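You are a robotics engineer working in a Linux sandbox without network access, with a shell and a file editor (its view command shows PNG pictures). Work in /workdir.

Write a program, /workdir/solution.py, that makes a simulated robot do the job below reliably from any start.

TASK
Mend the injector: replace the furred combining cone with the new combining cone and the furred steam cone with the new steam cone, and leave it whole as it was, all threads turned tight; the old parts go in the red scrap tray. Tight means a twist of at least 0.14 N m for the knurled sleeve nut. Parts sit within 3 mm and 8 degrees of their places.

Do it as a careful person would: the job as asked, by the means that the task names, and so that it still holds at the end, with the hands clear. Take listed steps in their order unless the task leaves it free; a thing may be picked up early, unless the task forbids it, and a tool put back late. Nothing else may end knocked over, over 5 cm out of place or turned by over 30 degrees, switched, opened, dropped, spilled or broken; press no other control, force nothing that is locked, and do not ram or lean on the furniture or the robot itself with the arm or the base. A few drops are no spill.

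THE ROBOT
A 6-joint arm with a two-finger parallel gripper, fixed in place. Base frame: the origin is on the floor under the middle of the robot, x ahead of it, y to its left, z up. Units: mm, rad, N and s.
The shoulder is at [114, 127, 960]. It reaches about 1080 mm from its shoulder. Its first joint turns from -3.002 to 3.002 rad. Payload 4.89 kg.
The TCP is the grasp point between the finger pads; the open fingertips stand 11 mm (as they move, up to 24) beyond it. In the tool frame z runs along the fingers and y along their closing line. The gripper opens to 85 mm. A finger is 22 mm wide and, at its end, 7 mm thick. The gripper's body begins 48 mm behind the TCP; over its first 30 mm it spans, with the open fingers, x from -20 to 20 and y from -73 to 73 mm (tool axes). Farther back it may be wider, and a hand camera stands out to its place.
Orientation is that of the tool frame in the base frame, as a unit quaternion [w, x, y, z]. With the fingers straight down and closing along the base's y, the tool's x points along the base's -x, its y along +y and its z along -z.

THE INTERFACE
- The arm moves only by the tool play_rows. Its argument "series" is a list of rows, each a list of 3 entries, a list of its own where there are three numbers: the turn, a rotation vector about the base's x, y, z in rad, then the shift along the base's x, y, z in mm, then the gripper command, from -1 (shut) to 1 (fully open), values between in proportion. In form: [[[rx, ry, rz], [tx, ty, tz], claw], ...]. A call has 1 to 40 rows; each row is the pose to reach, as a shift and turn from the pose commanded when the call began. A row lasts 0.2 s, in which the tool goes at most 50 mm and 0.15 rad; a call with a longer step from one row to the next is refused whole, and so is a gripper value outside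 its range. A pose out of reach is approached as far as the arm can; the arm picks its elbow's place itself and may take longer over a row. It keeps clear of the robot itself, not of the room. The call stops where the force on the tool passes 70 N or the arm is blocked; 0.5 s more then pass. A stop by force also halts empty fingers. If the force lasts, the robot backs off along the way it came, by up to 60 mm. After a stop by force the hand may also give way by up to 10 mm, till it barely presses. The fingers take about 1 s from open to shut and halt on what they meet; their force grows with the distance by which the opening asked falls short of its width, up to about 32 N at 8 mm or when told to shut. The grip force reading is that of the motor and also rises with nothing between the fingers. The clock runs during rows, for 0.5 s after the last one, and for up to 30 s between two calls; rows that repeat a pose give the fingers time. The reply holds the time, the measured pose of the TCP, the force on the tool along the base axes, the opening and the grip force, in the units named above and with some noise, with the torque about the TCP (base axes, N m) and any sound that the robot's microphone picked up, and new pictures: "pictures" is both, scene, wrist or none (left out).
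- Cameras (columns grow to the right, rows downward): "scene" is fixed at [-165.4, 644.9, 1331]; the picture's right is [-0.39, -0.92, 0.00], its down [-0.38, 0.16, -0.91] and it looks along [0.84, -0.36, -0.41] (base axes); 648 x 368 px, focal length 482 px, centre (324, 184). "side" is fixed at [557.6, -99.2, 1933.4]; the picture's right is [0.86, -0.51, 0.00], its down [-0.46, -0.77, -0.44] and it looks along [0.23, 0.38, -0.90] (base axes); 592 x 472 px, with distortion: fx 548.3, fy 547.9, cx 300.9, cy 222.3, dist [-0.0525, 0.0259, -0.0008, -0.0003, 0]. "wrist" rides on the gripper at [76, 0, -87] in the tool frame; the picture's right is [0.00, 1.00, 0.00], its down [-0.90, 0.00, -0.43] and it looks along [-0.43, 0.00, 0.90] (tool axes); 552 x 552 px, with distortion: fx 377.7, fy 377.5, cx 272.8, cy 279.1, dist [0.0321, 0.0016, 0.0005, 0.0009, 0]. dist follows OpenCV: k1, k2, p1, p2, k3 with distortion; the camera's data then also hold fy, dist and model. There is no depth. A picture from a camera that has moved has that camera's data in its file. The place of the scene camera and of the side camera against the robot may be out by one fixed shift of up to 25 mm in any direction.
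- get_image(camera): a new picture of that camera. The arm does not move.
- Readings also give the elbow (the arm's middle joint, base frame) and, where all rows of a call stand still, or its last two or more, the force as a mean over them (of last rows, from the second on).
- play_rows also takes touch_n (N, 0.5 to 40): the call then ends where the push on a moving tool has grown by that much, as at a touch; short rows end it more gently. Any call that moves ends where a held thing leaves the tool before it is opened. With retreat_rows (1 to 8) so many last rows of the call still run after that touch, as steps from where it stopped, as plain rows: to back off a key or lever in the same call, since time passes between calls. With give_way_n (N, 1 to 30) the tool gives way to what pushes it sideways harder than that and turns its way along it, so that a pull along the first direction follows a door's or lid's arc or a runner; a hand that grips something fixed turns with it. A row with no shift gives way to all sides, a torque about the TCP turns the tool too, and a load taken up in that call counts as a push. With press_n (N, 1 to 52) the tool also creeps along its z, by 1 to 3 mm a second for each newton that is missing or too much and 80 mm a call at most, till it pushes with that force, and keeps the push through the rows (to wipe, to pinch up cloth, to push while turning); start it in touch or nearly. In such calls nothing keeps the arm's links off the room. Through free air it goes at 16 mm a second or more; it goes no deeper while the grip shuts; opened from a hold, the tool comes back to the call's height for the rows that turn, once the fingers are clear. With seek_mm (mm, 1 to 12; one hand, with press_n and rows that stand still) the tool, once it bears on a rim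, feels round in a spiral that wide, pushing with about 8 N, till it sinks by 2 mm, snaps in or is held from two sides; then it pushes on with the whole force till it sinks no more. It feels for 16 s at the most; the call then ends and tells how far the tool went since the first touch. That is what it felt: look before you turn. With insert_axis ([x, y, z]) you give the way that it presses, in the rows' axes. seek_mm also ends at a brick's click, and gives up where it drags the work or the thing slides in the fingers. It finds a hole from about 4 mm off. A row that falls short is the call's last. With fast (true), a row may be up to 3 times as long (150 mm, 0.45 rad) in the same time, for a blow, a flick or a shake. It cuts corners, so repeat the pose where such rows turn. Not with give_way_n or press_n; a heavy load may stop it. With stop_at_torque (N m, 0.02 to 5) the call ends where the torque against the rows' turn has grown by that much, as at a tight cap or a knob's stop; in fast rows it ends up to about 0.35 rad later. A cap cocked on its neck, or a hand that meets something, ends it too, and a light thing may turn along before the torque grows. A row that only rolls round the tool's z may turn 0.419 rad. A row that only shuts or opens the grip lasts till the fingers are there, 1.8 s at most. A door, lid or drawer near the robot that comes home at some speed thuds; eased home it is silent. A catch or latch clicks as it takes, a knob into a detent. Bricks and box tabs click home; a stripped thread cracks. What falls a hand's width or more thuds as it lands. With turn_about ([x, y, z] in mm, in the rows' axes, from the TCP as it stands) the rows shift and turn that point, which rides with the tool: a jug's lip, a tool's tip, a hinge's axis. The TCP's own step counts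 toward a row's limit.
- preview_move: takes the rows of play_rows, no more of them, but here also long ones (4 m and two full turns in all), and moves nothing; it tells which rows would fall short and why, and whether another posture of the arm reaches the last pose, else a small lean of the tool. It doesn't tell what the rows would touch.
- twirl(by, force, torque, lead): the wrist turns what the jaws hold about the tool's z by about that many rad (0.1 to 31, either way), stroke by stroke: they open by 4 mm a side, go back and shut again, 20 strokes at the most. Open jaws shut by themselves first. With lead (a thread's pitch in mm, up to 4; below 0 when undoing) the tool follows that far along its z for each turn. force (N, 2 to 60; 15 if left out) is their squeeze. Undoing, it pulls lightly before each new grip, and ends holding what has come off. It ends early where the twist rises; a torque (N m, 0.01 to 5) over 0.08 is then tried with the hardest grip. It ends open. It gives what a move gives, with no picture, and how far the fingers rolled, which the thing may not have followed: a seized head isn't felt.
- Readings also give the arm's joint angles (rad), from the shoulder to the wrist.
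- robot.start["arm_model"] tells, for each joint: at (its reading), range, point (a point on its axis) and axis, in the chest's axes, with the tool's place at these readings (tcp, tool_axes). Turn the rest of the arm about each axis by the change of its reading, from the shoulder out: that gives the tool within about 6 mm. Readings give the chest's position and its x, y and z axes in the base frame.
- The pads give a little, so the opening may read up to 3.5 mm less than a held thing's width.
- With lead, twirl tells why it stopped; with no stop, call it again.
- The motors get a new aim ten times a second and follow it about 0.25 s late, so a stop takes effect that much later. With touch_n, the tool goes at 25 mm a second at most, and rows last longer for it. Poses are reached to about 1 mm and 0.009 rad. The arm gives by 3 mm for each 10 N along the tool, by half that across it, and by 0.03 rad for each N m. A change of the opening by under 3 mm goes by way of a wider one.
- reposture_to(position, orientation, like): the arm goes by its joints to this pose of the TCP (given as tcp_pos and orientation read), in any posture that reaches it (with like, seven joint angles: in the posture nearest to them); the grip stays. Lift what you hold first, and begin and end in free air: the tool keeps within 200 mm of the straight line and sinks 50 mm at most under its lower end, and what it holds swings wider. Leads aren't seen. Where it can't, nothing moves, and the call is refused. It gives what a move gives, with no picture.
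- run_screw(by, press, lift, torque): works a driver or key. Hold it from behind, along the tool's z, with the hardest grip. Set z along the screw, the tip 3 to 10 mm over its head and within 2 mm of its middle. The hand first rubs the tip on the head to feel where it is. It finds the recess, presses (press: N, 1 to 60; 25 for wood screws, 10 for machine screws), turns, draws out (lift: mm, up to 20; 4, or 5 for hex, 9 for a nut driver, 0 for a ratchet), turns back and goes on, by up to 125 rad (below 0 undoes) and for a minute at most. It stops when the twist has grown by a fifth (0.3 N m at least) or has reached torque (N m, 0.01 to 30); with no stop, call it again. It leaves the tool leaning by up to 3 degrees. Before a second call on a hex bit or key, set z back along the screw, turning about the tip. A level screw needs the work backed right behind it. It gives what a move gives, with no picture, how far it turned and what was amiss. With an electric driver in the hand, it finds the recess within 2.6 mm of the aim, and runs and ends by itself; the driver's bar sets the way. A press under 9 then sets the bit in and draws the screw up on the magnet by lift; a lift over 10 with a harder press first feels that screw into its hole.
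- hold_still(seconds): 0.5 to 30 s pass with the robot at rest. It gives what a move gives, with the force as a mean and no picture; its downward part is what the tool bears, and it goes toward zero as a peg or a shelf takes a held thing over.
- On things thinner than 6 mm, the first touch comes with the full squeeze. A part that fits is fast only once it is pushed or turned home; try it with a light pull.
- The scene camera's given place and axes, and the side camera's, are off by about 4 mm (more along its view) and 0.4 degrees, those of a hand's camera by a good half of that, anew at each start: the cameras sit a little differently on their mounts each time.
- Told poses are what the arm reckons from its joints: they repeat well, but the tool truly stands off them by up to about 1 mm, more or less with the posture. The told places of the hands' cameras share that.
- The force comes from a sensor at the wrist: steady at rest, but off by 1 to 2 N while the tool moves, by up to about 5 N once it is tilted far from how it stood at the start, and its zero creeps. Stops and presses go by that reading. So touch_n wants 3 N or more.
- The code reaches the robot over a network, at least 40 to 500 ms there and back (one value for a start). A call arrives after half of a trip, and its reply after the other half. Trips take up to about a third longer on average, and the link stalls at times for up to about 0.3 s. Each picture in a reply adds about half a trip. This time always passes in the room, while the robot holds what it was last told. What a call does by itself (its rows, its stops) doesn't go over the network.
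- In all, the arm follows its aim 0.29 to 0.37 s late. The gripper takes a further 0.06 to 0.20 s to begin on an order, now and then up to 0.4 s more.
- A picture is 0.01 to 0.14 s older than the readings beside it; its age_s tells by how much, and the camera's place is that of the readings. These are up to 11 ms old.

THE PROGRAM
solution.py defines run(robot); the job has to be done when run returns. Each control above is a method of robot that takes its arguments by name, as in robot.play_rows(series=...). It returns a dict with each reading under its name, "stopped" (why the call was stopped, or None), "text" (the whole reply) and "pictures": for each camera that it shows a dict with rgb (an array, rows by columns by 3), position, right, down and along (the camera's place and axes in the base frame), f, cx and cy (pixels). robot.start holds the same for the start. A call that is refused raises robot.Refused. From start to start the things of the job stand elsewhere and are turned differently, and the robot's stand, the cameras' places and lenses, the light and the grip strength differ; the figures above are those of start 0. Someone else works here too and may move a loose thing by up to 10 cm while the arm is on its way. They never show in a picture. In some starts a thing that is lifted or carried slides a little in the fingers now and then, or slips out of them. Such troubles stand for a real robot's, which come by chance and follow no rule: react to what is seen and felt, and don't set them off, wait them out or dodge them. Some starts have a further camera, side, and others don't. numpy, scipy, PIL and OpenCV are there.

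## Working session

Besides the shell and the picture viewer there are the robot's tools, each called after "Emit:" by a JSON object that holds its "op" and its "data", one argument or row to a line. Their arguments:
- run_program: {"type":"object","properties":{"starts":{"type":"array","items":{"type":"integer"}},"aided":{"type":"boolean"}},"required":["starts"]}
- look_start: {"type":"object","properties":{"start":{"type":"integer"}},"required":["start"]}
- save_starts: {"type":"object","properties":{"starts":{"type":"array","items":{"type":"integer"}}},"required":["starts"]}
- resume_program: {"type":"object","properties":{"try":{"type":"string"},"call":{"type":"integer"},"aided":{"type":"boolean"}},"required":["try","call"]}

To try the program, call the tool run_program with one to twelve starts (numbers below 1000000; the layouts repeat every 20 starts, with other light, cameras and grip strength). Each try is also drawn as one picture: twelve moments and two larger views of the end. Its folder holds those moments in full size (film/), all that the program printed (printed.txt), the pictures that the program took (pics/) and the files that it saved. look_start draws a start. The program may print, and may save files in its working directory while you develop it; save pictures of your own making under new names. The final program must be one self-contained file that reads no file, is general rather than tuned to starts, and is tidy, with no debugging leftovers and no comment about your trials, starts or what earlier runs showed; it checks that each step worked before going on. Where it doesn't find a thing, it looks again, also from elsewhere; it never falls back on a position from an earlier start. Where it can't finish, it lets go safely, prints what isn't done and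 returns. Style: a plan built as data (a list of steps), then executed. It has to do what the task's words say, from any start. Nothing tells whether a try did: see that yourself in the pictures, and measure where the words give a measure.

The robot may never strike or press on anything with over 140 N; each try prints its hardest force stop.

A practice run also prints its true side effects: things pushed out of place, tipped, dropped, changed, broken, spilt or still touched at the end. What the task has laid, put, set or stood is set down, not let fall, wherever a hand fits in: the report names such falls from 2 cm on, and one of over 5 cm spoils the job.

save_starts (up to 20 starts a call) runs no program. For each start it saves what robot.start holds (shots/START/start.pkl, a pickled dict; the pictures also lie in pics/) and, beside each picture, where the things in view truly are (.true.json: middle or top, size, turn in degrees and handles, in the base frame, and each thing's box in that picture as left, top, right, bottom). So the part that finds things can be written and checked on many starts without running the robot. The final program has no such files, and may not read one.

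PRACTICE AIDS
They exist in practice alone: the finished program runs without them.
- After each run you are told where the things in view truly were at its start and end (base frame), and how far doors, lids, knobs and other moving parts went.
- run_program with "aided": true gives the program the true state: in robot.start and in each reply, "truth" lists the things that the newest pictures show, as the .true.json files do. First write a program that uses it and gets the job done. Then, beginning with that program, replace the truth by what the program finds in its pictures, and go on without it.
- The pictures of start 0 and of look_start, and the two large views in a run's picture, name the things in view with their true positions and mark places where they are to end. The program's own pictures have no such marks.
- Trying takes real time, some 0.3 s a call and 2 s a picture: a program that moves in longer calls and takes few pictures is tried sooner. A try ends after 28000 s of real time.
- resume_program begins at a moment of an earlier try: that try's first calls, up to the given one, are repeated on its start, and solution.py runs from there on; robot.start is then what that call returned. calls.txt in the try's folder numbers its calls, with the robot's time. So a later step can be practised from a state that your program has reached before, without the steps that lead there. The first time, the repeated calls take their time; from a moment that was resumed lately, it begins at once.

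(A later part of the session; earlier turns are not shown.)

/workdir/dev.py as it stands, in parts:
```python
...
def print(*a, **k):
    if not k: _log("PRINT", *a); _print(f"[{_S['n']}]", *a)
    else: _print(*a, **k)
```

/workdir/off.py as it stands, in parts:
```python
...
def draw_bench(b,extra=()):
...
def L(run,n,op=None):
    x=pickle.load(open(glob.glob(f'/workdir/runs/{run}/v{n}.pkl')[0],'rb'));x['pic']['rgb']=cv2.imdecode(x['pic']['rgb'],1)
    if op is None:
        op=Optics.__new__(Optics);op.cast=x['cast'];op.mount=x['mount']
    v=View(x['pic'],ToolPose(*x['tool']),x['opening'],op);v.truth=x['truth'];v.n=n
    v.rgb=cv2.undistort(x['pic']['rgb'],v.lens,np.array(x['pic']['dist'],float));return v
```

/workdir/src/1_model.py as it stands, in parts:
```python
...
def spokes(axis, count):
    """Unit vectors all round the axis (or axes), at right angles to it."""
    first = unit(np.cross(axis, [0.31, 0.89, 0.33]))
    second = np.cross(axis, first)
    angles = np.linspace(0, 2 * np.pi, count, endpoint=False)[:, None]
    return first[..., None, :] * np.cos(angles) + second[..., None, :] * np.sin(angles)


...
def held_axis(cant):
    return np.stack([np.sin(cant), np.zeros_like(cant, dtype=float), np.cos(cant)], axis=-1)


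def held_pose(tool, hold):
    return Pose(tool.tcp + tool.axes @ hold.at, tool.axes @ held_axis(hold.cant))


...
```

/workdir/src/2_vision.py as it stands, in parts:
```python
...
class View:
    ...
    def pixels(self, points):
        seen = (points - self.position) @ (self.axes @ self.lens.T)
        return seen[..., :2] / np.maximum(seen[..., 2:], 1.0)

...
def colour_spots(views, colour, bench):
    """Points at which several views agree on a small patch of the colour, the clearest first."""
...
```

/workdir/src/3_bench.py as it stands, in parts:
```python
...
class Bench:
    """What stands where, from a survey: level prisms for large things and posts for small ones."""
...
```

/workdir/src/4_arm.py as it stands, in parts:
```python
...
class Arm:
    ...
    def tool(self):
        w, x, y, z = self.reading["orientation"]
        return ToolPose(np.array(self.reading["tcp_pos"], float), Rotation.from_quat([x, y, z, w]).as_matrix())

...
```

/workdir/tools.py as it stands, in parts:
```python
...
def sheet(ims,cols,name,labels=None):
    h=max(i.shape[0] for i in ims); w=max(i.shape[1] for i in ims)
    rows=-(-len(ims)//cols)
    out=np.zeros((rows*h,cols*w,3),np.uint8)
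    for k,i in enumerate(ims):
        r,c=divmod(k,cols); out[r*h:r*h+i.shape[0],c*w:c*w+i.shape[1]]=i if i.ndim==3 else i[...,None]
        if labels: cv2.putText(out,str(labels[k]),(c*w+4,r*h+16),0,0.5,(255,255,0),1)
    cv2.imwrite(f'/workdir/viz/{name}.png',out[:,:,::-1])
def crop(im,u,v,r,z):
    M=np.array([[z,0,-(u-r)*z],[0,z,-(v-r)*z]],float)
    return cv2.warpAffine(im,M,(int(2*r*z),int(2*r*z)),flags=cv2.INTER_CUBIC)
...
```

Emit:
{"op": "resume_program", "data": {
  "try": "009_start4",
  "call": 81,
  "aided": true
}}

```text
start 4: the program ran to its end; ended at 209 s after 30 calls; force stops 0; side effects: ij nut is still touched; picture: runs/013_start4/film.png
truly, at the start (base frame, mm): injector body middle [652.0, 513.0, 899.0], turned -36.0 degrees; new combining cone middle [773.0, 369.0, 884.0], turned 12.0 degrees; new steam cone middle [841.0, 329.0, 866.0], turned -145.0 degrees; knurled sleeve nut middle [652.0, 513.0, 951.0], turned -36.0 degrees; red scrap tray top [536.0, 645.0, 864.0], turned 126.0 degrees
truly, at the end (base frame, mm): injector body middle [652.0, 513.0, 899.0], turned -36.0 degrees; new combining cone middle [773.0, 369.0, 884.0], turned 12.0 degrees; new steam cone middle [841.0, 329.0, 866.0], turned -145.0 degrees; knurled sleeve nut middle [652.0, 513.0, 951.0], turned -36.0 degrees; furred steam cone middle [652.0, 513.0, 956.0], turned -36.0 degrees; red scrap tray top [536.0, 645.0, 864.0], turned 126.0 degrees; cone board middle [737.0, 367.0, 873.0], turned -42.0 degrees; red scrap tray middle [536.0, 645.0, 874.0], turned -54.0 degrees; cross slide handwheel middle [835.0, 696.0, 998.0], turned to 0.0 degrees (shut 0.0, open 360.0); large carriage handwheel middle [847.0, 731.0, 918.0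], turned to -0.0 degrees (shut 0.0, open 360.0); feed lever middle [912.0, 671.0, 930.0], turned to 0.0 degrees (shut 0.0, open 50.0); union nut middle [502.0, 828.0, 888.0], turned -33.0 degrees; whistle valve middle [502.0, 827.0, 875.0], turned -33.0 degrees; whistle valve lever middle [488.0, 836.0, 893.0], turned to -0.0 degrees (shut 0.0, open 12.0); tool post lever middle [882.0, 777.0, 1101.0], turned to 0.0 degrees (shut 0.0, open 90.0); top slide middle [912.0, 781.0, 1038.0], slid to -0.0 (shut -8.0, open 30.0)
truly, parts that move: cross slide handwheel turns from 0 (shut) to 360 (open) degrees: 0 at the start, 0 to 0 on the way, 0 at the end; large carriage handwheel turns from 0 (shut) to 360 (open) degrees: -0 at the start, -0 to -0 on the way, -0 at the end; feed lever turns from 0 (shut) to 50 (open) degrees: 0 at the start, 0 to 0 on the way, 0 at the end; whistle valve lever turns from 0 (shut) to 12 (open) degrees: -0 at the start, -0 to -0 on the way, -0 at the end; tool post lever turns from 0 (shut) to 90 (open) degrees: 0 at the start, 0 to 0 on the way, 0 at the end; top slide slides from -8 (shut) to 30 (open) mm: -0 at the start, -0 to -0 on the way, -0 at the end
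([0, 0, 0], -1) 179.3 [651.6, 513.5, 963.6] 27.6 [-1.75, -0.57, 0.35] None     [([652.0, 513.0, 899.0], -36.0, 0), ([652.0, 513.0, 951.0], -36.0, 0)]
([0, 0, 1.0], -1) 182.6 [651.6, 513.5, 963.6] 27.6 [-1.15, 0.06, 0.18] None     [([652.0, 513.0, 899.0], -36.0, 0), ([652.0, 513.0, 951.0], -36.0, 0)]
([0, 0, 1.0], -1) 185.8 [651.6, 513.5, 963.6] 27.6 [-1.46, 0.14, -2.83] None     [([652.0, 513.0, 899.0], -36.0, 0), ([652.0, 513.0, 951.0], -36.0, 0)]
([0, 0, 1.0], -1) 189.1 [651.6, 513.5, 963.6] 27.6 [-1.93, -0.28, -5.92] None     [([652.0, 513.0, 899.0], -36.0, 0), ([652.0, 513.0, 951.0], -36.0, 0)]
([0, 0, 1.0], -1) 192.3 [651.6, 513.6, 963.6] 27.6 [-2.37, -0.52, -8.95] None     [([652.0, 513.0, 899.0], -36.0, 0), ([652.0, 513.0, 951.0], -36.0, 0)]
([0, 0, 1.0], -1) 195.5 [651.6, 513.6, 963.6] 27.6 [-2.82, -0.97, -12.26] None     [([652.0, 513.0, 899.0], -36.0, 0), ([652.0, 513.0, 951.0], -36.0, 0)]
([0, 0, 1.0], -1) 198.7 [651.7, 513.6, 963.7] 27.6 [-2.79, -1.44, -15.37] None     [([652.0, 513.0, 900.0], -36.0, 0), ([652.0, 513.0, 951.0], -36.0, 0)]
([0, 0, -6], -1) 202.0 [651.6, 513.5, 963.7] 27.6 [-1.69, -0.2, -0.77] None     [([652.0, 513.0, 899.0], -36.0, 0), ([652.0, 513.0, 951.0], -36.0, 0)]
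([0, 0, 3], -1) 205.2 [651.6, 513.5, 963.7] 27.6 [-1.76, -0.09, -6.54] None     [([652.0, 513.0, 899.0], -36.0, 0), ([652.0, 513.0, 951.0], -36.0, 0)]
([0, 0, -3], -1) 208.4 [651.6, 513.5, 963.7] 27.6 [-1.22, 0.28, -0.95] None     [([652.0, 513.0, 899.0], -36.0, 0), ([652.0, 513.0, 951.0], -36.0, 0)]
```

```bash
cd /workdir && grep -m3 "\. bench" runs/009_start17/log.txt | cut -c1-420; sed 's/\[furred[^]]*\] t[0-9]*\]//g; s/ \[nut.*//' runs/009_start17/log.txt | cut -c1-240 | awk '/^146 /{f=1} f' | grep -v "^1[5-9][0-9].*play[0-9]*  <" | head -40; cat > t5.py <<'E'
from off import *
ims=[]
for ns in ((31,33,35,37,39),(121,123,125,127,129)):
    vs=[L('009_start17',n) for n in ns]
    b=Bench(vs,np.array([688.,484,859.66]),859.66)
    ims.append(draw_bench(b,[(791,240)]))
    print(colour_spots(vs,'brass',859.66))
sheet(ims,2,'a')
E
python3 t5.py
```

```text
   . bench 862.7 {'scrap tray': ([560.8, 598.4], 148), 'injector base': ([688.3, 480.3], 113), 'cone board': None} {'brass': [[539.0, 787.0, 877.0], [758.0, 436.0, 869.0]], 'furred': []} mount [0. 0. 0. 0. 0. 0.] views [31, 33, 35, 37, 39]
   . bench 859.6622598854486 {'scrap tray': ([560.6, 602.1], 148), 'injector base': ([689.1, 483.7], 113), 'cone board': None} {'brass': [[536.0, 790.0, 874.0], [757.0, 439.0, 866.0]], 'furred': []} mount [ 1.92  0.85  1.12 -1.27  1.88 -1.34] views [31, 33, 35, 37, 39]
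   . bench 859.6622598854486 {'scrap tray': ([560.4, 603.0], 148), 'injector base': ([689.1, 484.7], 113), 'cone board': ([816.9, 362.5], 133)} {'brass': [[756.0, 440.0, 866.0], [721.0, 357.0, 886.0], [530.0, 783.0, 882.0], [790.0, 238.0, 866.0]], 'furred': [[560.0, 601.0, 882.0], [592.0, 600.0, 886.0], [653.0, 297.0, 866.0]]} mount [ 1.92  0.85  1.12 -1.27  1.88 -1.34] views [121, 123, 125, 127, 129]
146 t466 play8  <[791.1 239.6 953.4] yaw30 tilt0> roll-0.38 w15.4 F[-0.1, 0.4, -1.0] T-0.02   
== bring_onto_injector (, new combining cone, 15)
== sight_injector ()
147 t469 play9  <[ 741.2  371.2 1000.5] yaw-18 tilt0> roll0.64 w0.0 F[-0.6, 0.9, -0.6] T0.02 STOP stopped in row 9: the held thing left the tool; the commanded pose is   
148 t470 hold0 {'seconds': 0.6} <[ 741.7  368.6 1000.8] yaw-17 tilt0> roll0.62 w0.0 F[-0.6, 0.0, 0.0] T0.02   
PRINT fit the new combining cone: the new combining cone slipped out of the fingers
== regroup ()
149 t472 play8  <[ 741.4  368.8 1052.3] yaw-17 tilt0> roll0.62 w0.0 F[-0.3, -0.1, -0.8] T-0.01   
== survey (, [688.15 484.43 859.66], 859.662)
151 t476 play1 {'pictures': 'wrist'} <[ 701.9  161.6 1204.9] yaw13 tilt0> roll-0.18 w0.0 F[-0.2, 0.1, -0.4] T-0.01   [new comb [753.0, 356.0, 872.0] t116] [new steam [759.0, 442.0, 866.0] t92]
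153 t479 play1 {'pictures': 'wrist'} <[ 723.2  291.  1205.2] yaw22 tilt0> roll-0.15 w0.0 F[-0.3, 0.5, -0.8] T0.0   [new comb [753.0, 356.0, 872.0] t116] [new steam [759.0, 442.0, 866.0] t92]
155 t482 play1 {'pictures': 'wrist'} <[ 619.6  367.4 1204.6] yaw31 tilt0> roll-0.16 w0.0 F[-0.3, -0.2, 0.0] T-0.01   [new comb [753.0, 356.0, 872.0] t116] [new steam [759.0, 442.0, 866.0] t92]
157 t485 play1 {'pictures': 'wrist'} <[ 600.9  497.  1204.4] yaw39 tilt0> roll-0.13 w0.0 F[-0.2, 0.0, -0.3] T0.0   [new comb [753.0, 356.0, 872.0] t116] [new steam [759.0, 442.0, 866.0] t92]
159 t488 play1 {'pictures': 'wrist'} <[ 478.4  538.4 1204.9] yaw49 tilt0> roll-0.13 w0.0 F[0.1, 0.0, -0.2] T0.0   [new comb [753.0, 356.0, 872.0] t116] [new steam [759.0, 442.0, 866.0] t92]
   . bench 859.6622598854486 {'scrap tray': ([560.5, 602.7], 148), 'injector base': ([689.2, 485.7], 113), 'cone board': ([817.1, 363.0], 133)} {'brass': [[735.0, 359.0, 870.0], [756.0, 440.0, 870.0]], 'furred': [[592.0, 600.0, 886.0], [561
   . upright (, Hold([ 0.    0.   24.23],0.0deg), [688.15 484.43 983.66], 0) -> <[ 688.1  484.4 1007.9] yaw30 tilt0> 
161 t500 play39 {'touch_n': 4} <[688.5 485.1 962.6] yaw30 tilt0> roll-0.03 w0.0 F[0.3, 0.6, 0.3] T0.02 STOP stopped in row 39: the force on the tool changed by as much as was ask  
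   . feel_top (, 124) -> 938.365 
== pick (, new combining cone, 0.900)
   . fit_part ((v151, v153, v155, v157, v159), new combining cone, [734.98 359.48 869.66], [859.66]) -> (([739.78 360.41 867.16], [-0.97 -0.24  0.  ]), 0.423) 
   . fit_part ((v151, v153, v155, v157, v159), new combining cone, [755.68 440.18 869.66], [859.66]) -> (([755.68 440.18 859.66], [0. 0. 1.]), 0.341) 
== inspect (, new combining cone, [734.98 359.48 869.66])
164 t507 play1 {'pictures': 'wrist'} <[800.1 397.1 944.9] yaw30 tilt0> roll-0.19 w0.0 F[-0.4, -0.3, -0.1] T0.02   [new comb [753.0, 356.0, 872.0] t116] [new steam [759.0, 442.0, 866.0] t92]
166 t510 play1 {'pictures': 'wrist'} <[723.4 352.6 949. ] yaw30 tilt31> roll-0.22 w0.0 F[3.6, -0.3, -1.8] T0.12   [new comb [753.0, 356.0, 872.0] t116] [new steam [759.0, 442.0, 866.0] t92]
168 t515 play1 {'pictures': 'wrist'} <[734.8 346.5 949.8] yaw90 tilt31> roll-1.42 w0.0 F[0.5, 0.4, 0.7] T0.01   [new comb [753.0, 356.0, 872.0] t116] [new steam [759.0, 442.0, 866.0] t92]
   . fit_part ((v164, v166, v168), sleeve nut, [734.98 359.48 869.66], [859.66]) -> (([726.28 358.88 901.66], [ 0.  0. -1.]), 0.821) 
   . fit_part ((v164, v166, v168), new steam cone, [734.98 359.48 869.66], [859.66]) -> (([727.49 345.87 865.66], [-0.61  0.79  0.  ]), 0.493) 
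   . fit_part ((v164, v166, v168), new combining cone, [734.98 359.48 869.66], [859.66]) -> (([715.83 363.28 867.16], [ 0.92 -0.39  0.  ]), 0.433) 
PRINT fit the new combining cone: the new combining cone was not found
== regroup ()
== survey (, [688.15 484.43 859.66], 859.662)
171 t523 play1 {'pictures': 'wrist'} <[ 687.   214.8 1204.8] yaw18 tilt0> roll-0.18 w0.0 F[-0.1, 0.4, -0.8] T-0.02   [new comb [753.0, 356.0, 872.0] t116] [new steam [759.0, 442.0, 866.0] t92]
173 t526 play1 {'pictures': 'wrist'} <[ 699.1  345.8 1204.2] yaw26 tilt0> roll-0.14 w0.0 F[-0.4, -0.3, -0.8] T0.0   [new comb [753.0, 356.0, 872.0] t116] [new steam [759.0, 442.0, 866.0] t92]
175 t529 play1 {'pictures': 'wrist'} <[ 589.1  414.2 1204.7] yaw35 tilt0> roll-0.15 w0.0 F[-0.1, 0.2, -0.2] T-0.01   [new comb [753.0, 356.0, 872.0] t116] [new steam [759.0, 442.0, 866.0] t92]
177 t532 play1 {'pictures': 'wrist'} <[ 561.1  542.4 1205.1] yaw44 tilt0> roll-0.13 w0.0 F[-0.2, -0.2, -0.7] T0.01   [new comb [753.0, 356.0, 872.0] t116] [new steam [759.0, 442.0, 866.0] t92]
179 t535 play1 {'pictures': 'wrist'} <[ 434.9  573.6 1204.7] yaw53 tilt0> roll-0.12 w0.0 F[0.1, 0.0, -0.2] T0.0   [new comb [753.0, 356.0, 872.0] t116] [new steam [759.0, 442.0, 866.0] t92]
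   . bench 859.6622598854486 {'scrap tray': ([560.7, 602.5], 148), 'injector base': ([688.6, 485.3], 113), 'cone board': ([816.4, 363.1], 133)} {'brass': [[735.0, 359.0, 870.0], [754.0, 439.0, 870.0], [537.0, 796.0, 866.0]], 'furred': [[591
   . upright (, Hold([ 0.    0.   24.23],0.0deg), [688.15 484.43 983.66], 0) -> <[ 688.1  484.4 1007.9] yaw30 tilt0> 
181 t548 play39 {'touch_n': 4} <[688.1 484.9 962.8] yaw30 tilt1> roll-0.04 w0.0 F[-0.1, 0.3, 0.4] T0.02 STOP stopped in row 39: the force on the tool changed by as much as was ask  
   . feel_top (, 124) -> 938.566 
[array([538.18, 786.65, 873.66]), array([696.72, 457.57, 913.66]), array([689.24, 480.76, 965.66]), array([757.74, 435.91, 865.66])]
[array([755.92, 440.29, 865.66]), array([721.34, 356.76, 885.66]), array([530.15, 782.66, 881.66]), array([679.82, 461.46, 957.66]), array([696.18, 460.5 , 913.66]), array([789.7 , 238.27, 865.66])]<string>:629: RuntimeWarning: overflow encountered in multiply
```

View /workdir/viz/a.png

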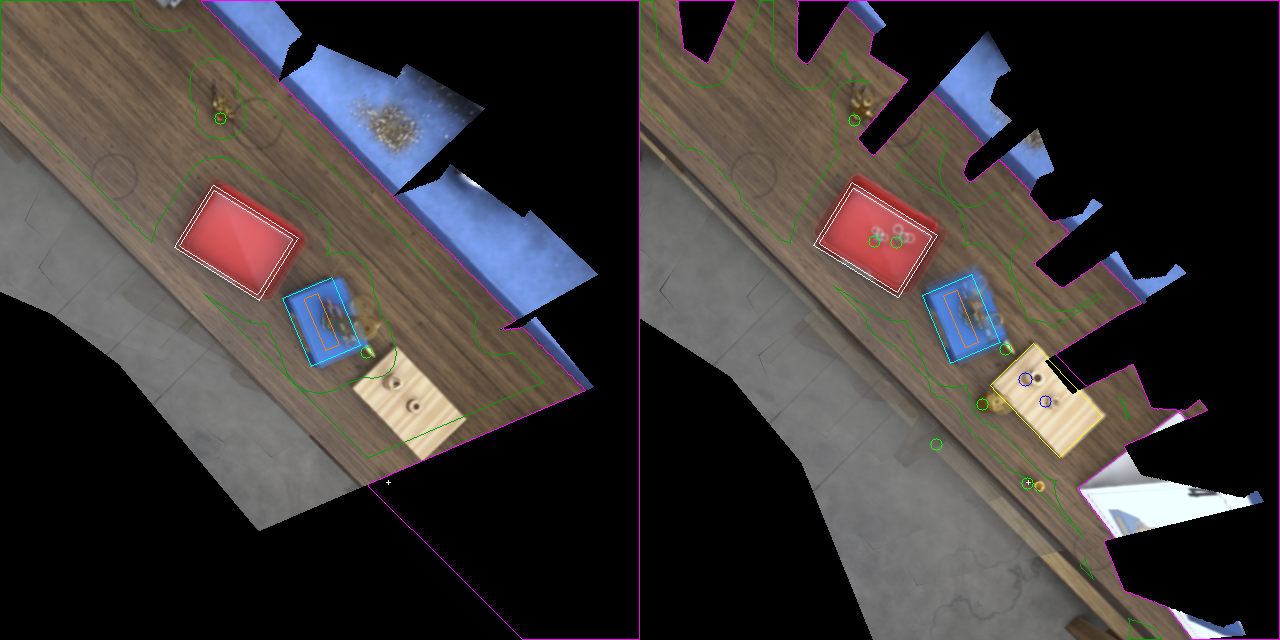

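```bash
cd /workdir && grep -h -B1 "fit_hold" runs/009_start4/log.txt runs/009_start17/log.txt | grep fit_hold | cut -c1-200; cat > t6.py <<'E'
from off import *
import re
ims=[];lab=[]
for run in ('009_start4','009_start17'):
    for l in open(f'runs/{run}/log.txt'):
        m=re.search(r'fit_hold \(v(\d+), shape(\d+)',l)
        if m:
            v=L(run,int(m[1])); u=v.pixels(v.tool.tcp+v.tool.axes@np.array([0,0,22.]))
            ims.append(crop(v.rgb,u[0],u[1],75,2)); lab.append(run[4:]+' '+m[1])
sheet(ims,5,'a',lab)
E
python3 t6.py
```

```text
   . fit_hold (v118, shape42, Hold([-0.28 -0.   -7.97],-0.2deg)) -> Hold([ 1.72  0.   -5.09],-0.9deg) 
   . fit_hold (v134, shape22, Hold([-0.24  0.   12.84],-0.1deg)) -> Hold([ 0.26  0.   12.97],-0.8deg) 
   . fit_hold (v151, shape28, Hold([ 0.56 -0.   13.04],0.3deg)) -> Hold([ 2.5   0.   11.04],-4.8deg) 
   . fit_hold (v176, shape28, Hold([-0.02 -0.   13.6 ],-0.2deg)) -> Hold([ 0.86  0.   13.6 ],-4.5deg) 
   . fit_hold (v214, shape22, Hold([ 3.06  0.   31.58],-135.8deg)) -> Hold([ 3.37  0.   28.83],-147.9deg) 
   . fit_hold (v68, shape42, Hold([-0.39 -0.   -8.06],-0.1deg)) -> Hold([-0.46  0.   -6.06],-5.9deg) 
   . fit_hold (v70, shape42, Hold([-0.46  0.   -6.06],-5.9deg)) -> Hold([-0.83  0.   -5.19],-5.9deg) 
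   . fit_hold (v86, shape22, Hold([ 0.2  -0.   12.44],0.2deg)) -> Hold([ 0.76  0.   13.44],-1.2deg) 
   . fit_hold (v103, shape28, Hold([ 0.1  -0.   13.34],-0.1deg)) -> Hold([ 0.6   0.   12.09],-3.0deg) 
   . fit_hold (v228, shape28, Hold([-11.66   0.    15.53],31.2deg)) -> Hold([-12.1    0.    12.53],25.5deg) 
   . fit_hold (v230, shape28, Hold([-12.1    0.    12.53],25.5deg)) -> Hold([-11.73   0.    12.53],24.8deg) 
   . fit_hold (v252, shape28, Hold([-11.73   0.    12.53],24.8deg)) -> Hold([-11.6    0.    11.53],24.1deg) 
   . fit_hold (v260, shape28, Hold([-11.6    0.    11.53],24.1deg)) -> Hold([-11.35   0.    11.28],25.5deg) 
```

View /workdir/viz/a.png

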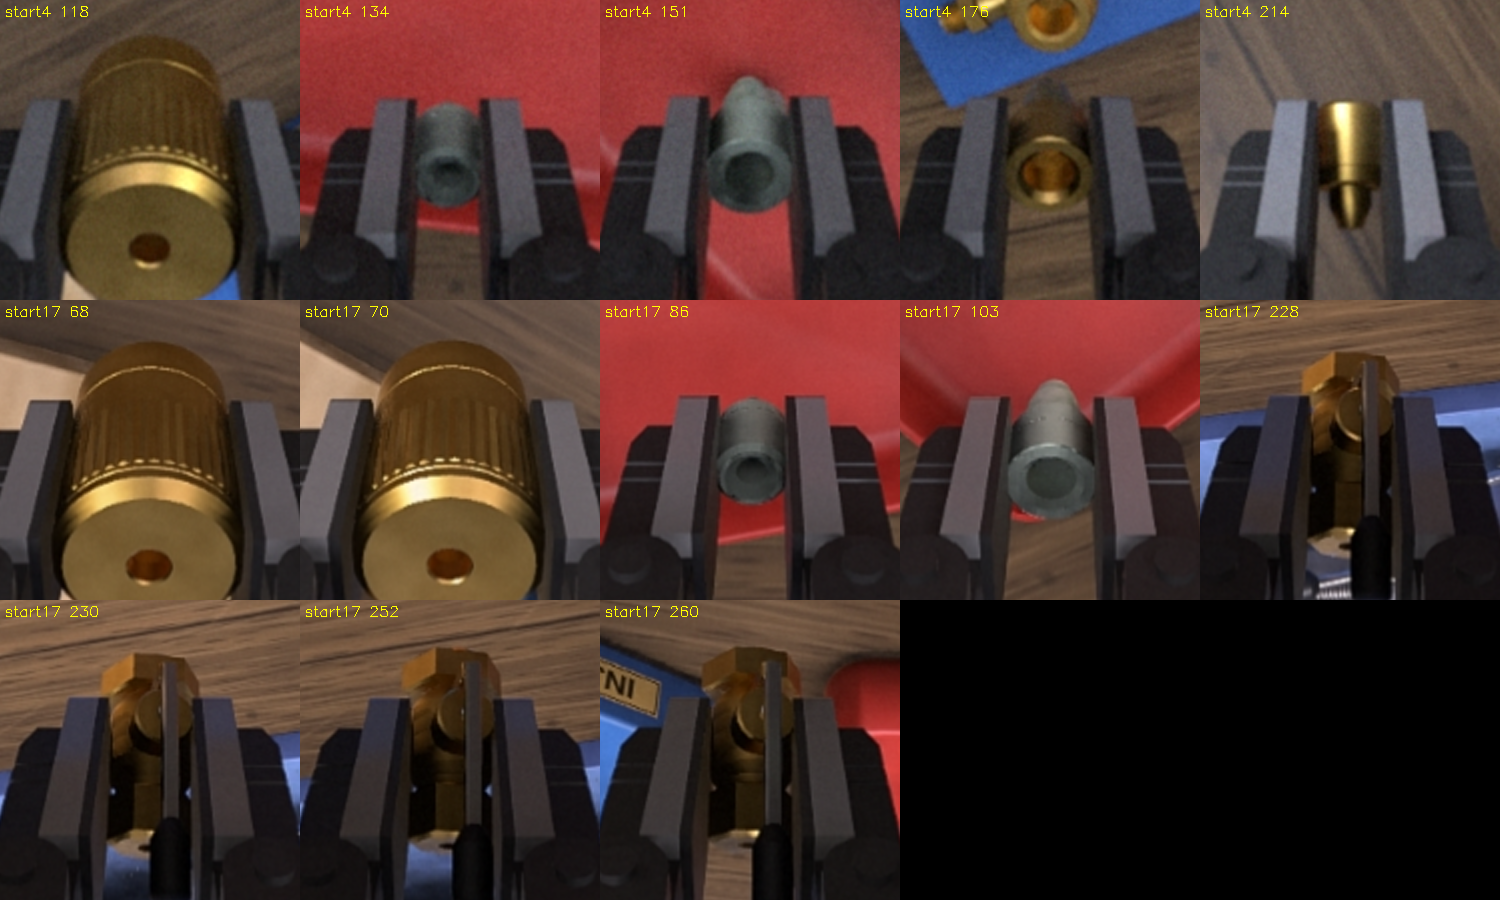

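```bash
cd /workdir && cat > t6.py <<'E'
from off import *
import re
ims=[];lab=[]
SH={42:SLEEVE,22:STEAM,28:COMBINING}
def overlay(v,shape,hold,r=50,z=4):
    u=v.pixels(v.tool.tcp+v.tool.axes@(hold.at+held_axis(hold.cant)*shape.length/2*0.6))
    if shape is SLEEVE: r,z=80,2.5
    im=crop(v.rgb,u[0],u[1],r,z); im=np.clip(im*1.4,0,255).astype(np.uint8); p=held_pose(v.tool,hold); ar=spokes(p.axis,24)
    for rings,c in ((shape.rings,(0,255,0)),([shape.pieces[0][-1],shape.pieces[-1][-1]],(255,0,255))):
        for d,rad in rings:
            for q in (v.pixels(p.at+d*p.axis+rad*ar)-u+r)*z: cv2.circle(im,(int(q[0]+.5),int(q[1]+.5)),1,c,-1)
    return im
if __name__=='__main__':
  for run in ('009_start4','009_start17'):
    for l in open(f'runs/{run}/log.txt'):
        m=re.search(r'fit_hold \(v(\d+), shape(\d+), Hold\(\[(.*?)\],(.*?)deg',l)
        if m and int(m[1])<220 and int(m[1])!=70:
            v=L(run,int(m[1])); h=Hold(np.array(m[3].split(),float),np.radians(float(m[4])))
            ims.append(overlay(v,SH[int(m[2])],h)); lab.append(run[4:]+' '+m[1])
  sheet(ims,4,'a',lab)
E
python3 t6.py
```

```text
(no output)
```

View /workdir/viz/a.png

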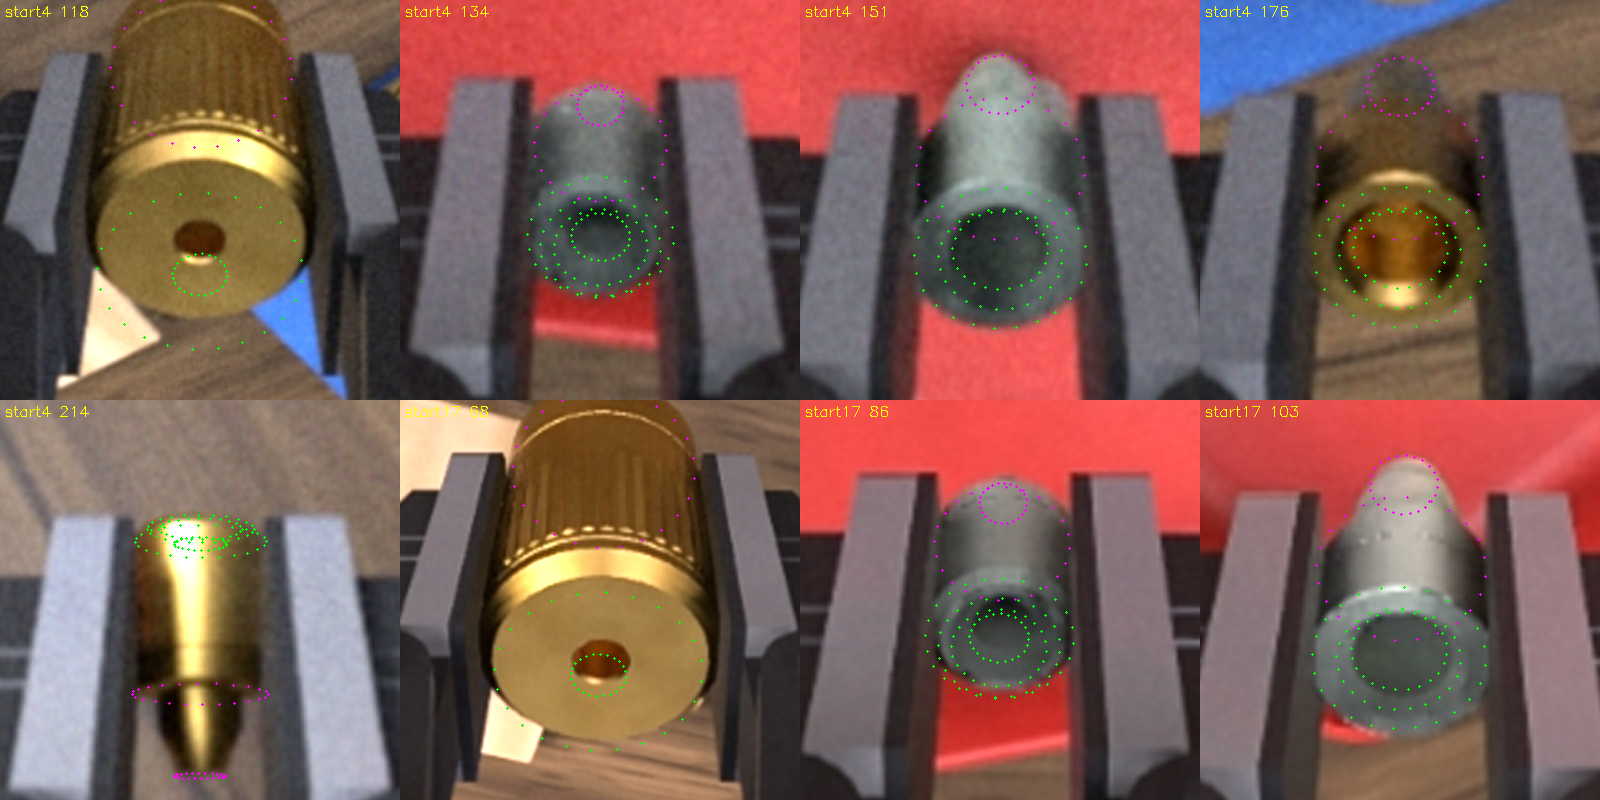

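```bash
cd /workdir && cat > solution.py <<'E'
import numpy as np
def run(robot):
    def show(tag, r):
        print(tag, r["t"], r["tcp_pos"], r["joint angles"][-1], r["gripper_width"], r["ft_force"], r["ft_torque"][2], r["stopped"] or "")
    def nut():
        r = robot.get_image(camera="wrist")
        print("   ", [(t["centre"], t["yaw"], t["tilt"]) for t in r["truth"] if "sleeve" in t["name"] or "body" in t["name"]])
    def mv(turn, shift, claw, n=3, quiet=False, **k):
        rows = [[[0,0,turn*(i+1)/n], [0,0,shift*(i+1)/n], claw] for i in range(n)]
        r = robot.play_rows(series=rows, **k)
        if not quiet: show((turn, round(shift,2), claw), r)
        return r
    mv(-0.8, 0, -0.1, 4, True)
    for k in range(8):
        mv(0, 0, -1, 1)
        if k in (0,1):
            if k == 0:
                for j in range(3): mv(0.05, 0, -1, 5)
                mv(0.9, 0.16, -1, 4)
            else: mv(1.05, 0.16, -1, 4, give_way_n=2)
            for j in range(3): a = mv(1.05, 0.16, -1, 4, **({"give_way_n":2} if k else {}))
        else:
            a = mv(4.2, 0.67, -1, 14)
        b = mv(0, 4, -1, 3)
        if b["tcp_pos"][2] - a["tcp_pos"][2] > 2.2: break
        mv(0, -4, -1, 2, True); mv(0, 0, -0.1, 1, True); mv(-4.2, 0, -0.1, 11, True)
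        if k in (0,1,4): nut()
    nut()
E
```

```text
(no output)
```

Emit:
{"op": "resume_program", "data": {
  "try": "009_start4",
  "call": 81,
  "aided": true
}}

```text
start 4: the program ran to its end; ended at 268 s after 53 calls; force stops 0; side effects: ij nut is still touched; picture: runs/014_start4/film.png
truly, at the start (base frame, mm): injector body middle [652.0, 513.0, 899.0], turned -36.0 degrees; new combining cone middle [773.0, 369.0, 884.0], turned 12.0 degrees; new steam cone middle [841.0, 329.0, 866.0], turned -145.0 degrees; knurled sleeve nut middle [652.0, 513.0, 951.0], turned -36.0 degrees; red scrap tray top [536.0, 645.0, 864.0], turned 126.0 degrees
truly, at the end (base frame, mm): injector body middle [652.0, 513.0, 899.0], turned -36.0 degrees; new combining cone middle [773.0, 369.0, 884.0], turned 12.0 degrees; new steam cone middle [841.0, 329.0, 866.0], turned -145.0 degrees; knurled sleeve nut middle [651.0, 514.0, 959.0], turned -163.0 degrees; red scrap tray top [536.0, 645.0, 864.0], turned 126.0 degrees; cone board middle [737.0, 367.0, 873.0], turned -42.0 degrees; red scrap tray middle [536.0, 645.0, 874.0], turned -54.0 degrees; cross slide handwheel middle [835.0, 696.0, 998.0], turned to 0.0 degrees (shut 0.0, open 360.0); large carriage handwheel middle [847.0, 731.0, 918.0], turned to -0.0 degrees (shut 0.0, open 360.0); feed lever middle [912.0, 671.0, 930.0], turned to 0.0 degrees (shut 0.0, open 50.0); union nut middle [502.0, 828.0, 888.0], turned -33.0 degrees; whistle valve middle [502.0, 827.0, 875.0], turned -33.0 degrees; whistle valve lever middle [488.0, 836.0, 893.0], turned to -0.0 degrees (shut 0.0, open 12.0); tool post lever middle [882.0, 777.0, 1101.0], turned to 0.0 degrees (shut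 0.0, open 90.0); top slide middle [912.0, 781.0, 1038.0], slid to -0.0 (shut -8.0, open 30.0); cross slide middle [927.0, 785.0, 1004.0], slid to 0.0 (shut -20.0, open 12.0)
truly, parts that move: cross slide handwheel turns from 0 (shut) to 360 (open) degrees: 0 at the start, 0 to 0 on the way, 0 at the end; large carriage handwheel turns from 0 (shut) to 360 (open) degrees: -0 at the start, -0 to -0 on the way, -0 at the end; feed lever turns from 0 (shut) to 50 (open) degrees: 0 at the start, 0 to 0 on the way, 0 at the end; whistle valve lever turns from 0 (shut) to 12 (open) degrees: -0 at the start, -0 to -0 on the way, -0 at the end; tool post lever turns from 0 (shut) to 90 (open) degrees: 0 at the start, 0 to 0 on the way, 0 at the end; top slide slides from -8 (shut) to 30 (open) mm: -0 at the start, -0 to -0 on the way, -0 at the end; cross slide slides from -20 (shut) to 12 (open) mm: 0 at the start, 0 to 0 on the way, 0 at the end
-0.2] -0.2 
(0.05, 0, -1) 182.8 [651.5, 513.4, 963.2] 2.032 27.6 [-1.0, 0.7, -0.6] -0.18 
(0.05, 0, -1) 184.6 [651.5, 513.4, 963.2] 1.986 27.2 [-1.7, 0.3, -0.8] -0.2 
(0.9, 0.16, -1) 186.2 [651.7, 513.5, 963.3] 1.08 27.2 [-0.8, 0.5, -0.6] -0.03 
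(1.05, 0.16, -1) 187.8 [651.7, 513.8, 963.5] 0.021 27.2 [-0.8, 3.2, -1.3] -0.02 
(1.05, 0.16, -1) 189.5 [651.5, 514.0, 963.6] -1.026 27.2 [-0.5, 3.2, -0.5] -0.02 
(1.05, 0.16, -1) 191.1 [651.3, 513.6, 963.8] -2.077 27.2 [-0.8, 3.0, -0.5] -0.02 
(0, 4, -1) 192.4 [651.3, 513.6, 963.8] -2.08 27.2 [0.2, 3.8, -7.9] -0.01 
    [([652.0, 513.0, 899.0], -36.0, 0), ([652.0, 513.0, 952.0], -164.0, 0)]
(0, 0, -1) 200.2 [651.5, 512.8, 964.1] 2.131 27.2 [0.4, 0.7, -0.9] 0.0 
(1.05, 0.16, -1) 201.7 [652.2, 513.0, 964.2] 1.077 27.2 [2.6, 1.2, -0.6] -0.03 
(1.05, 0.16, -1) 203.3 [652.0, 514.1, 964.3] 0.028 27.2 [-0.5, 3.0, -0.9] -0.03 
(1.05, 0.16, -1) 204.9 [651.5, 514.0, 964.7] -1.021 27.2 [-1.7, -0.2, -1.0] -0.03 
(1.05, 0.16, -1) 206.4 [651.1, 513.6, 964.8] -2.072 27.2 [-4.1, -0.3, -0.7] -0.02 
(0, 4, -1) 207.8 [651.1, 513.6, 964.8] -2.077 27.2 [-3.6, 0.6, -8.5] 0.0 
    [([652.0, 513.0, 899.0], -36.0, 0), ([652.0, 513.0, 953.0], 77.0, 0)]
(0, 0, -1) 215.1 [651.7, 513.6, 964.6] 2.131 27.2 [-0.4, -0.2, -0.7] 0.01 
(4.2, 0.67, -1) 218.7 [651.8, 513.4, 965.5] -2.072 27.2 [-1.3, -0.3, -0.5] -0.03 
(0, 4, -1) 220.0 [651.8, 513.4, 965.5] -2.072 27.2 [-1.1, -0.5, -11.1] 0.02 
(0, 0, -1) 227.1 [651.7, 513.2, 965.6] 2.131 27.2 [-1.4, -1.3, -1.1] 0.0 
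(4.2, 0.67, -1) 230.7 [651.2, 513.6, 966.6] -2.072 27.2 [-1.1, 0.5, -0.3] -0.02 
(0, 4, -1) 232.1 [651.2, 513.6, 966.6] -2.072 27.2 [-0.4, 0.8, -11.2] 0.02 
(0, 0, -1) 239.1 [651.6, 513.4, 966.2] 2.135 27.2 [0.3, -0.1, -0.2] 0.01 
(4.2, 0.67, -1) 242.6 [651.5, 513.5, 966.9] -2.075 27.2 [-1.2, 0.1, -0.5] -0.03 
(0, 4, -1) 244.0 [651.5, 513.5, 966.9] -2.075 27.2 [-1.7, -0.3, -11.3] 0.02 
    [([652.0, 513.0, 899.0], -36.0, 0), ([652.0, 513.0, 955.0], 77.0, 0)]
(0, 0, -1) 251.1 [651.6, 513.3, 967.0] 2.131 27.2 [-0.6, 0.2, -0.7] 0.01 
(4.2, 0.67, -1) 254.7 [651.5, 513.7, 967.4] -2.073 27.2 [-0.8, 0.0, -1.9] -0.03 
(0, 4, -1) 256.1 [651.5, 513.7, 967.4] -2.073 27.2 [-1.4, -0.5, -12.0] 0.03 
(0, 0, -1) 262.7 [651.6, 513.7, 967.5] 2.133 27.2 [-0.1, -0.3, -1.1] -0.02 
(4.2, 0.67, -1) 266.3 [651.3, 513.8, 967.9] -2.072 27.2 [-0.5, 0.1, -0.9] -0.01 
(0, 4, -1) 267.7 [651.5, 513.8, 971.5] -2.07 27.2 [-1.3, -0.2, -2.7] -0.01 
    [([652.0, 513.0, 899.0], -36.0, 0), ([651.0, 514.0, 959.0], -163.0, 0)]
```

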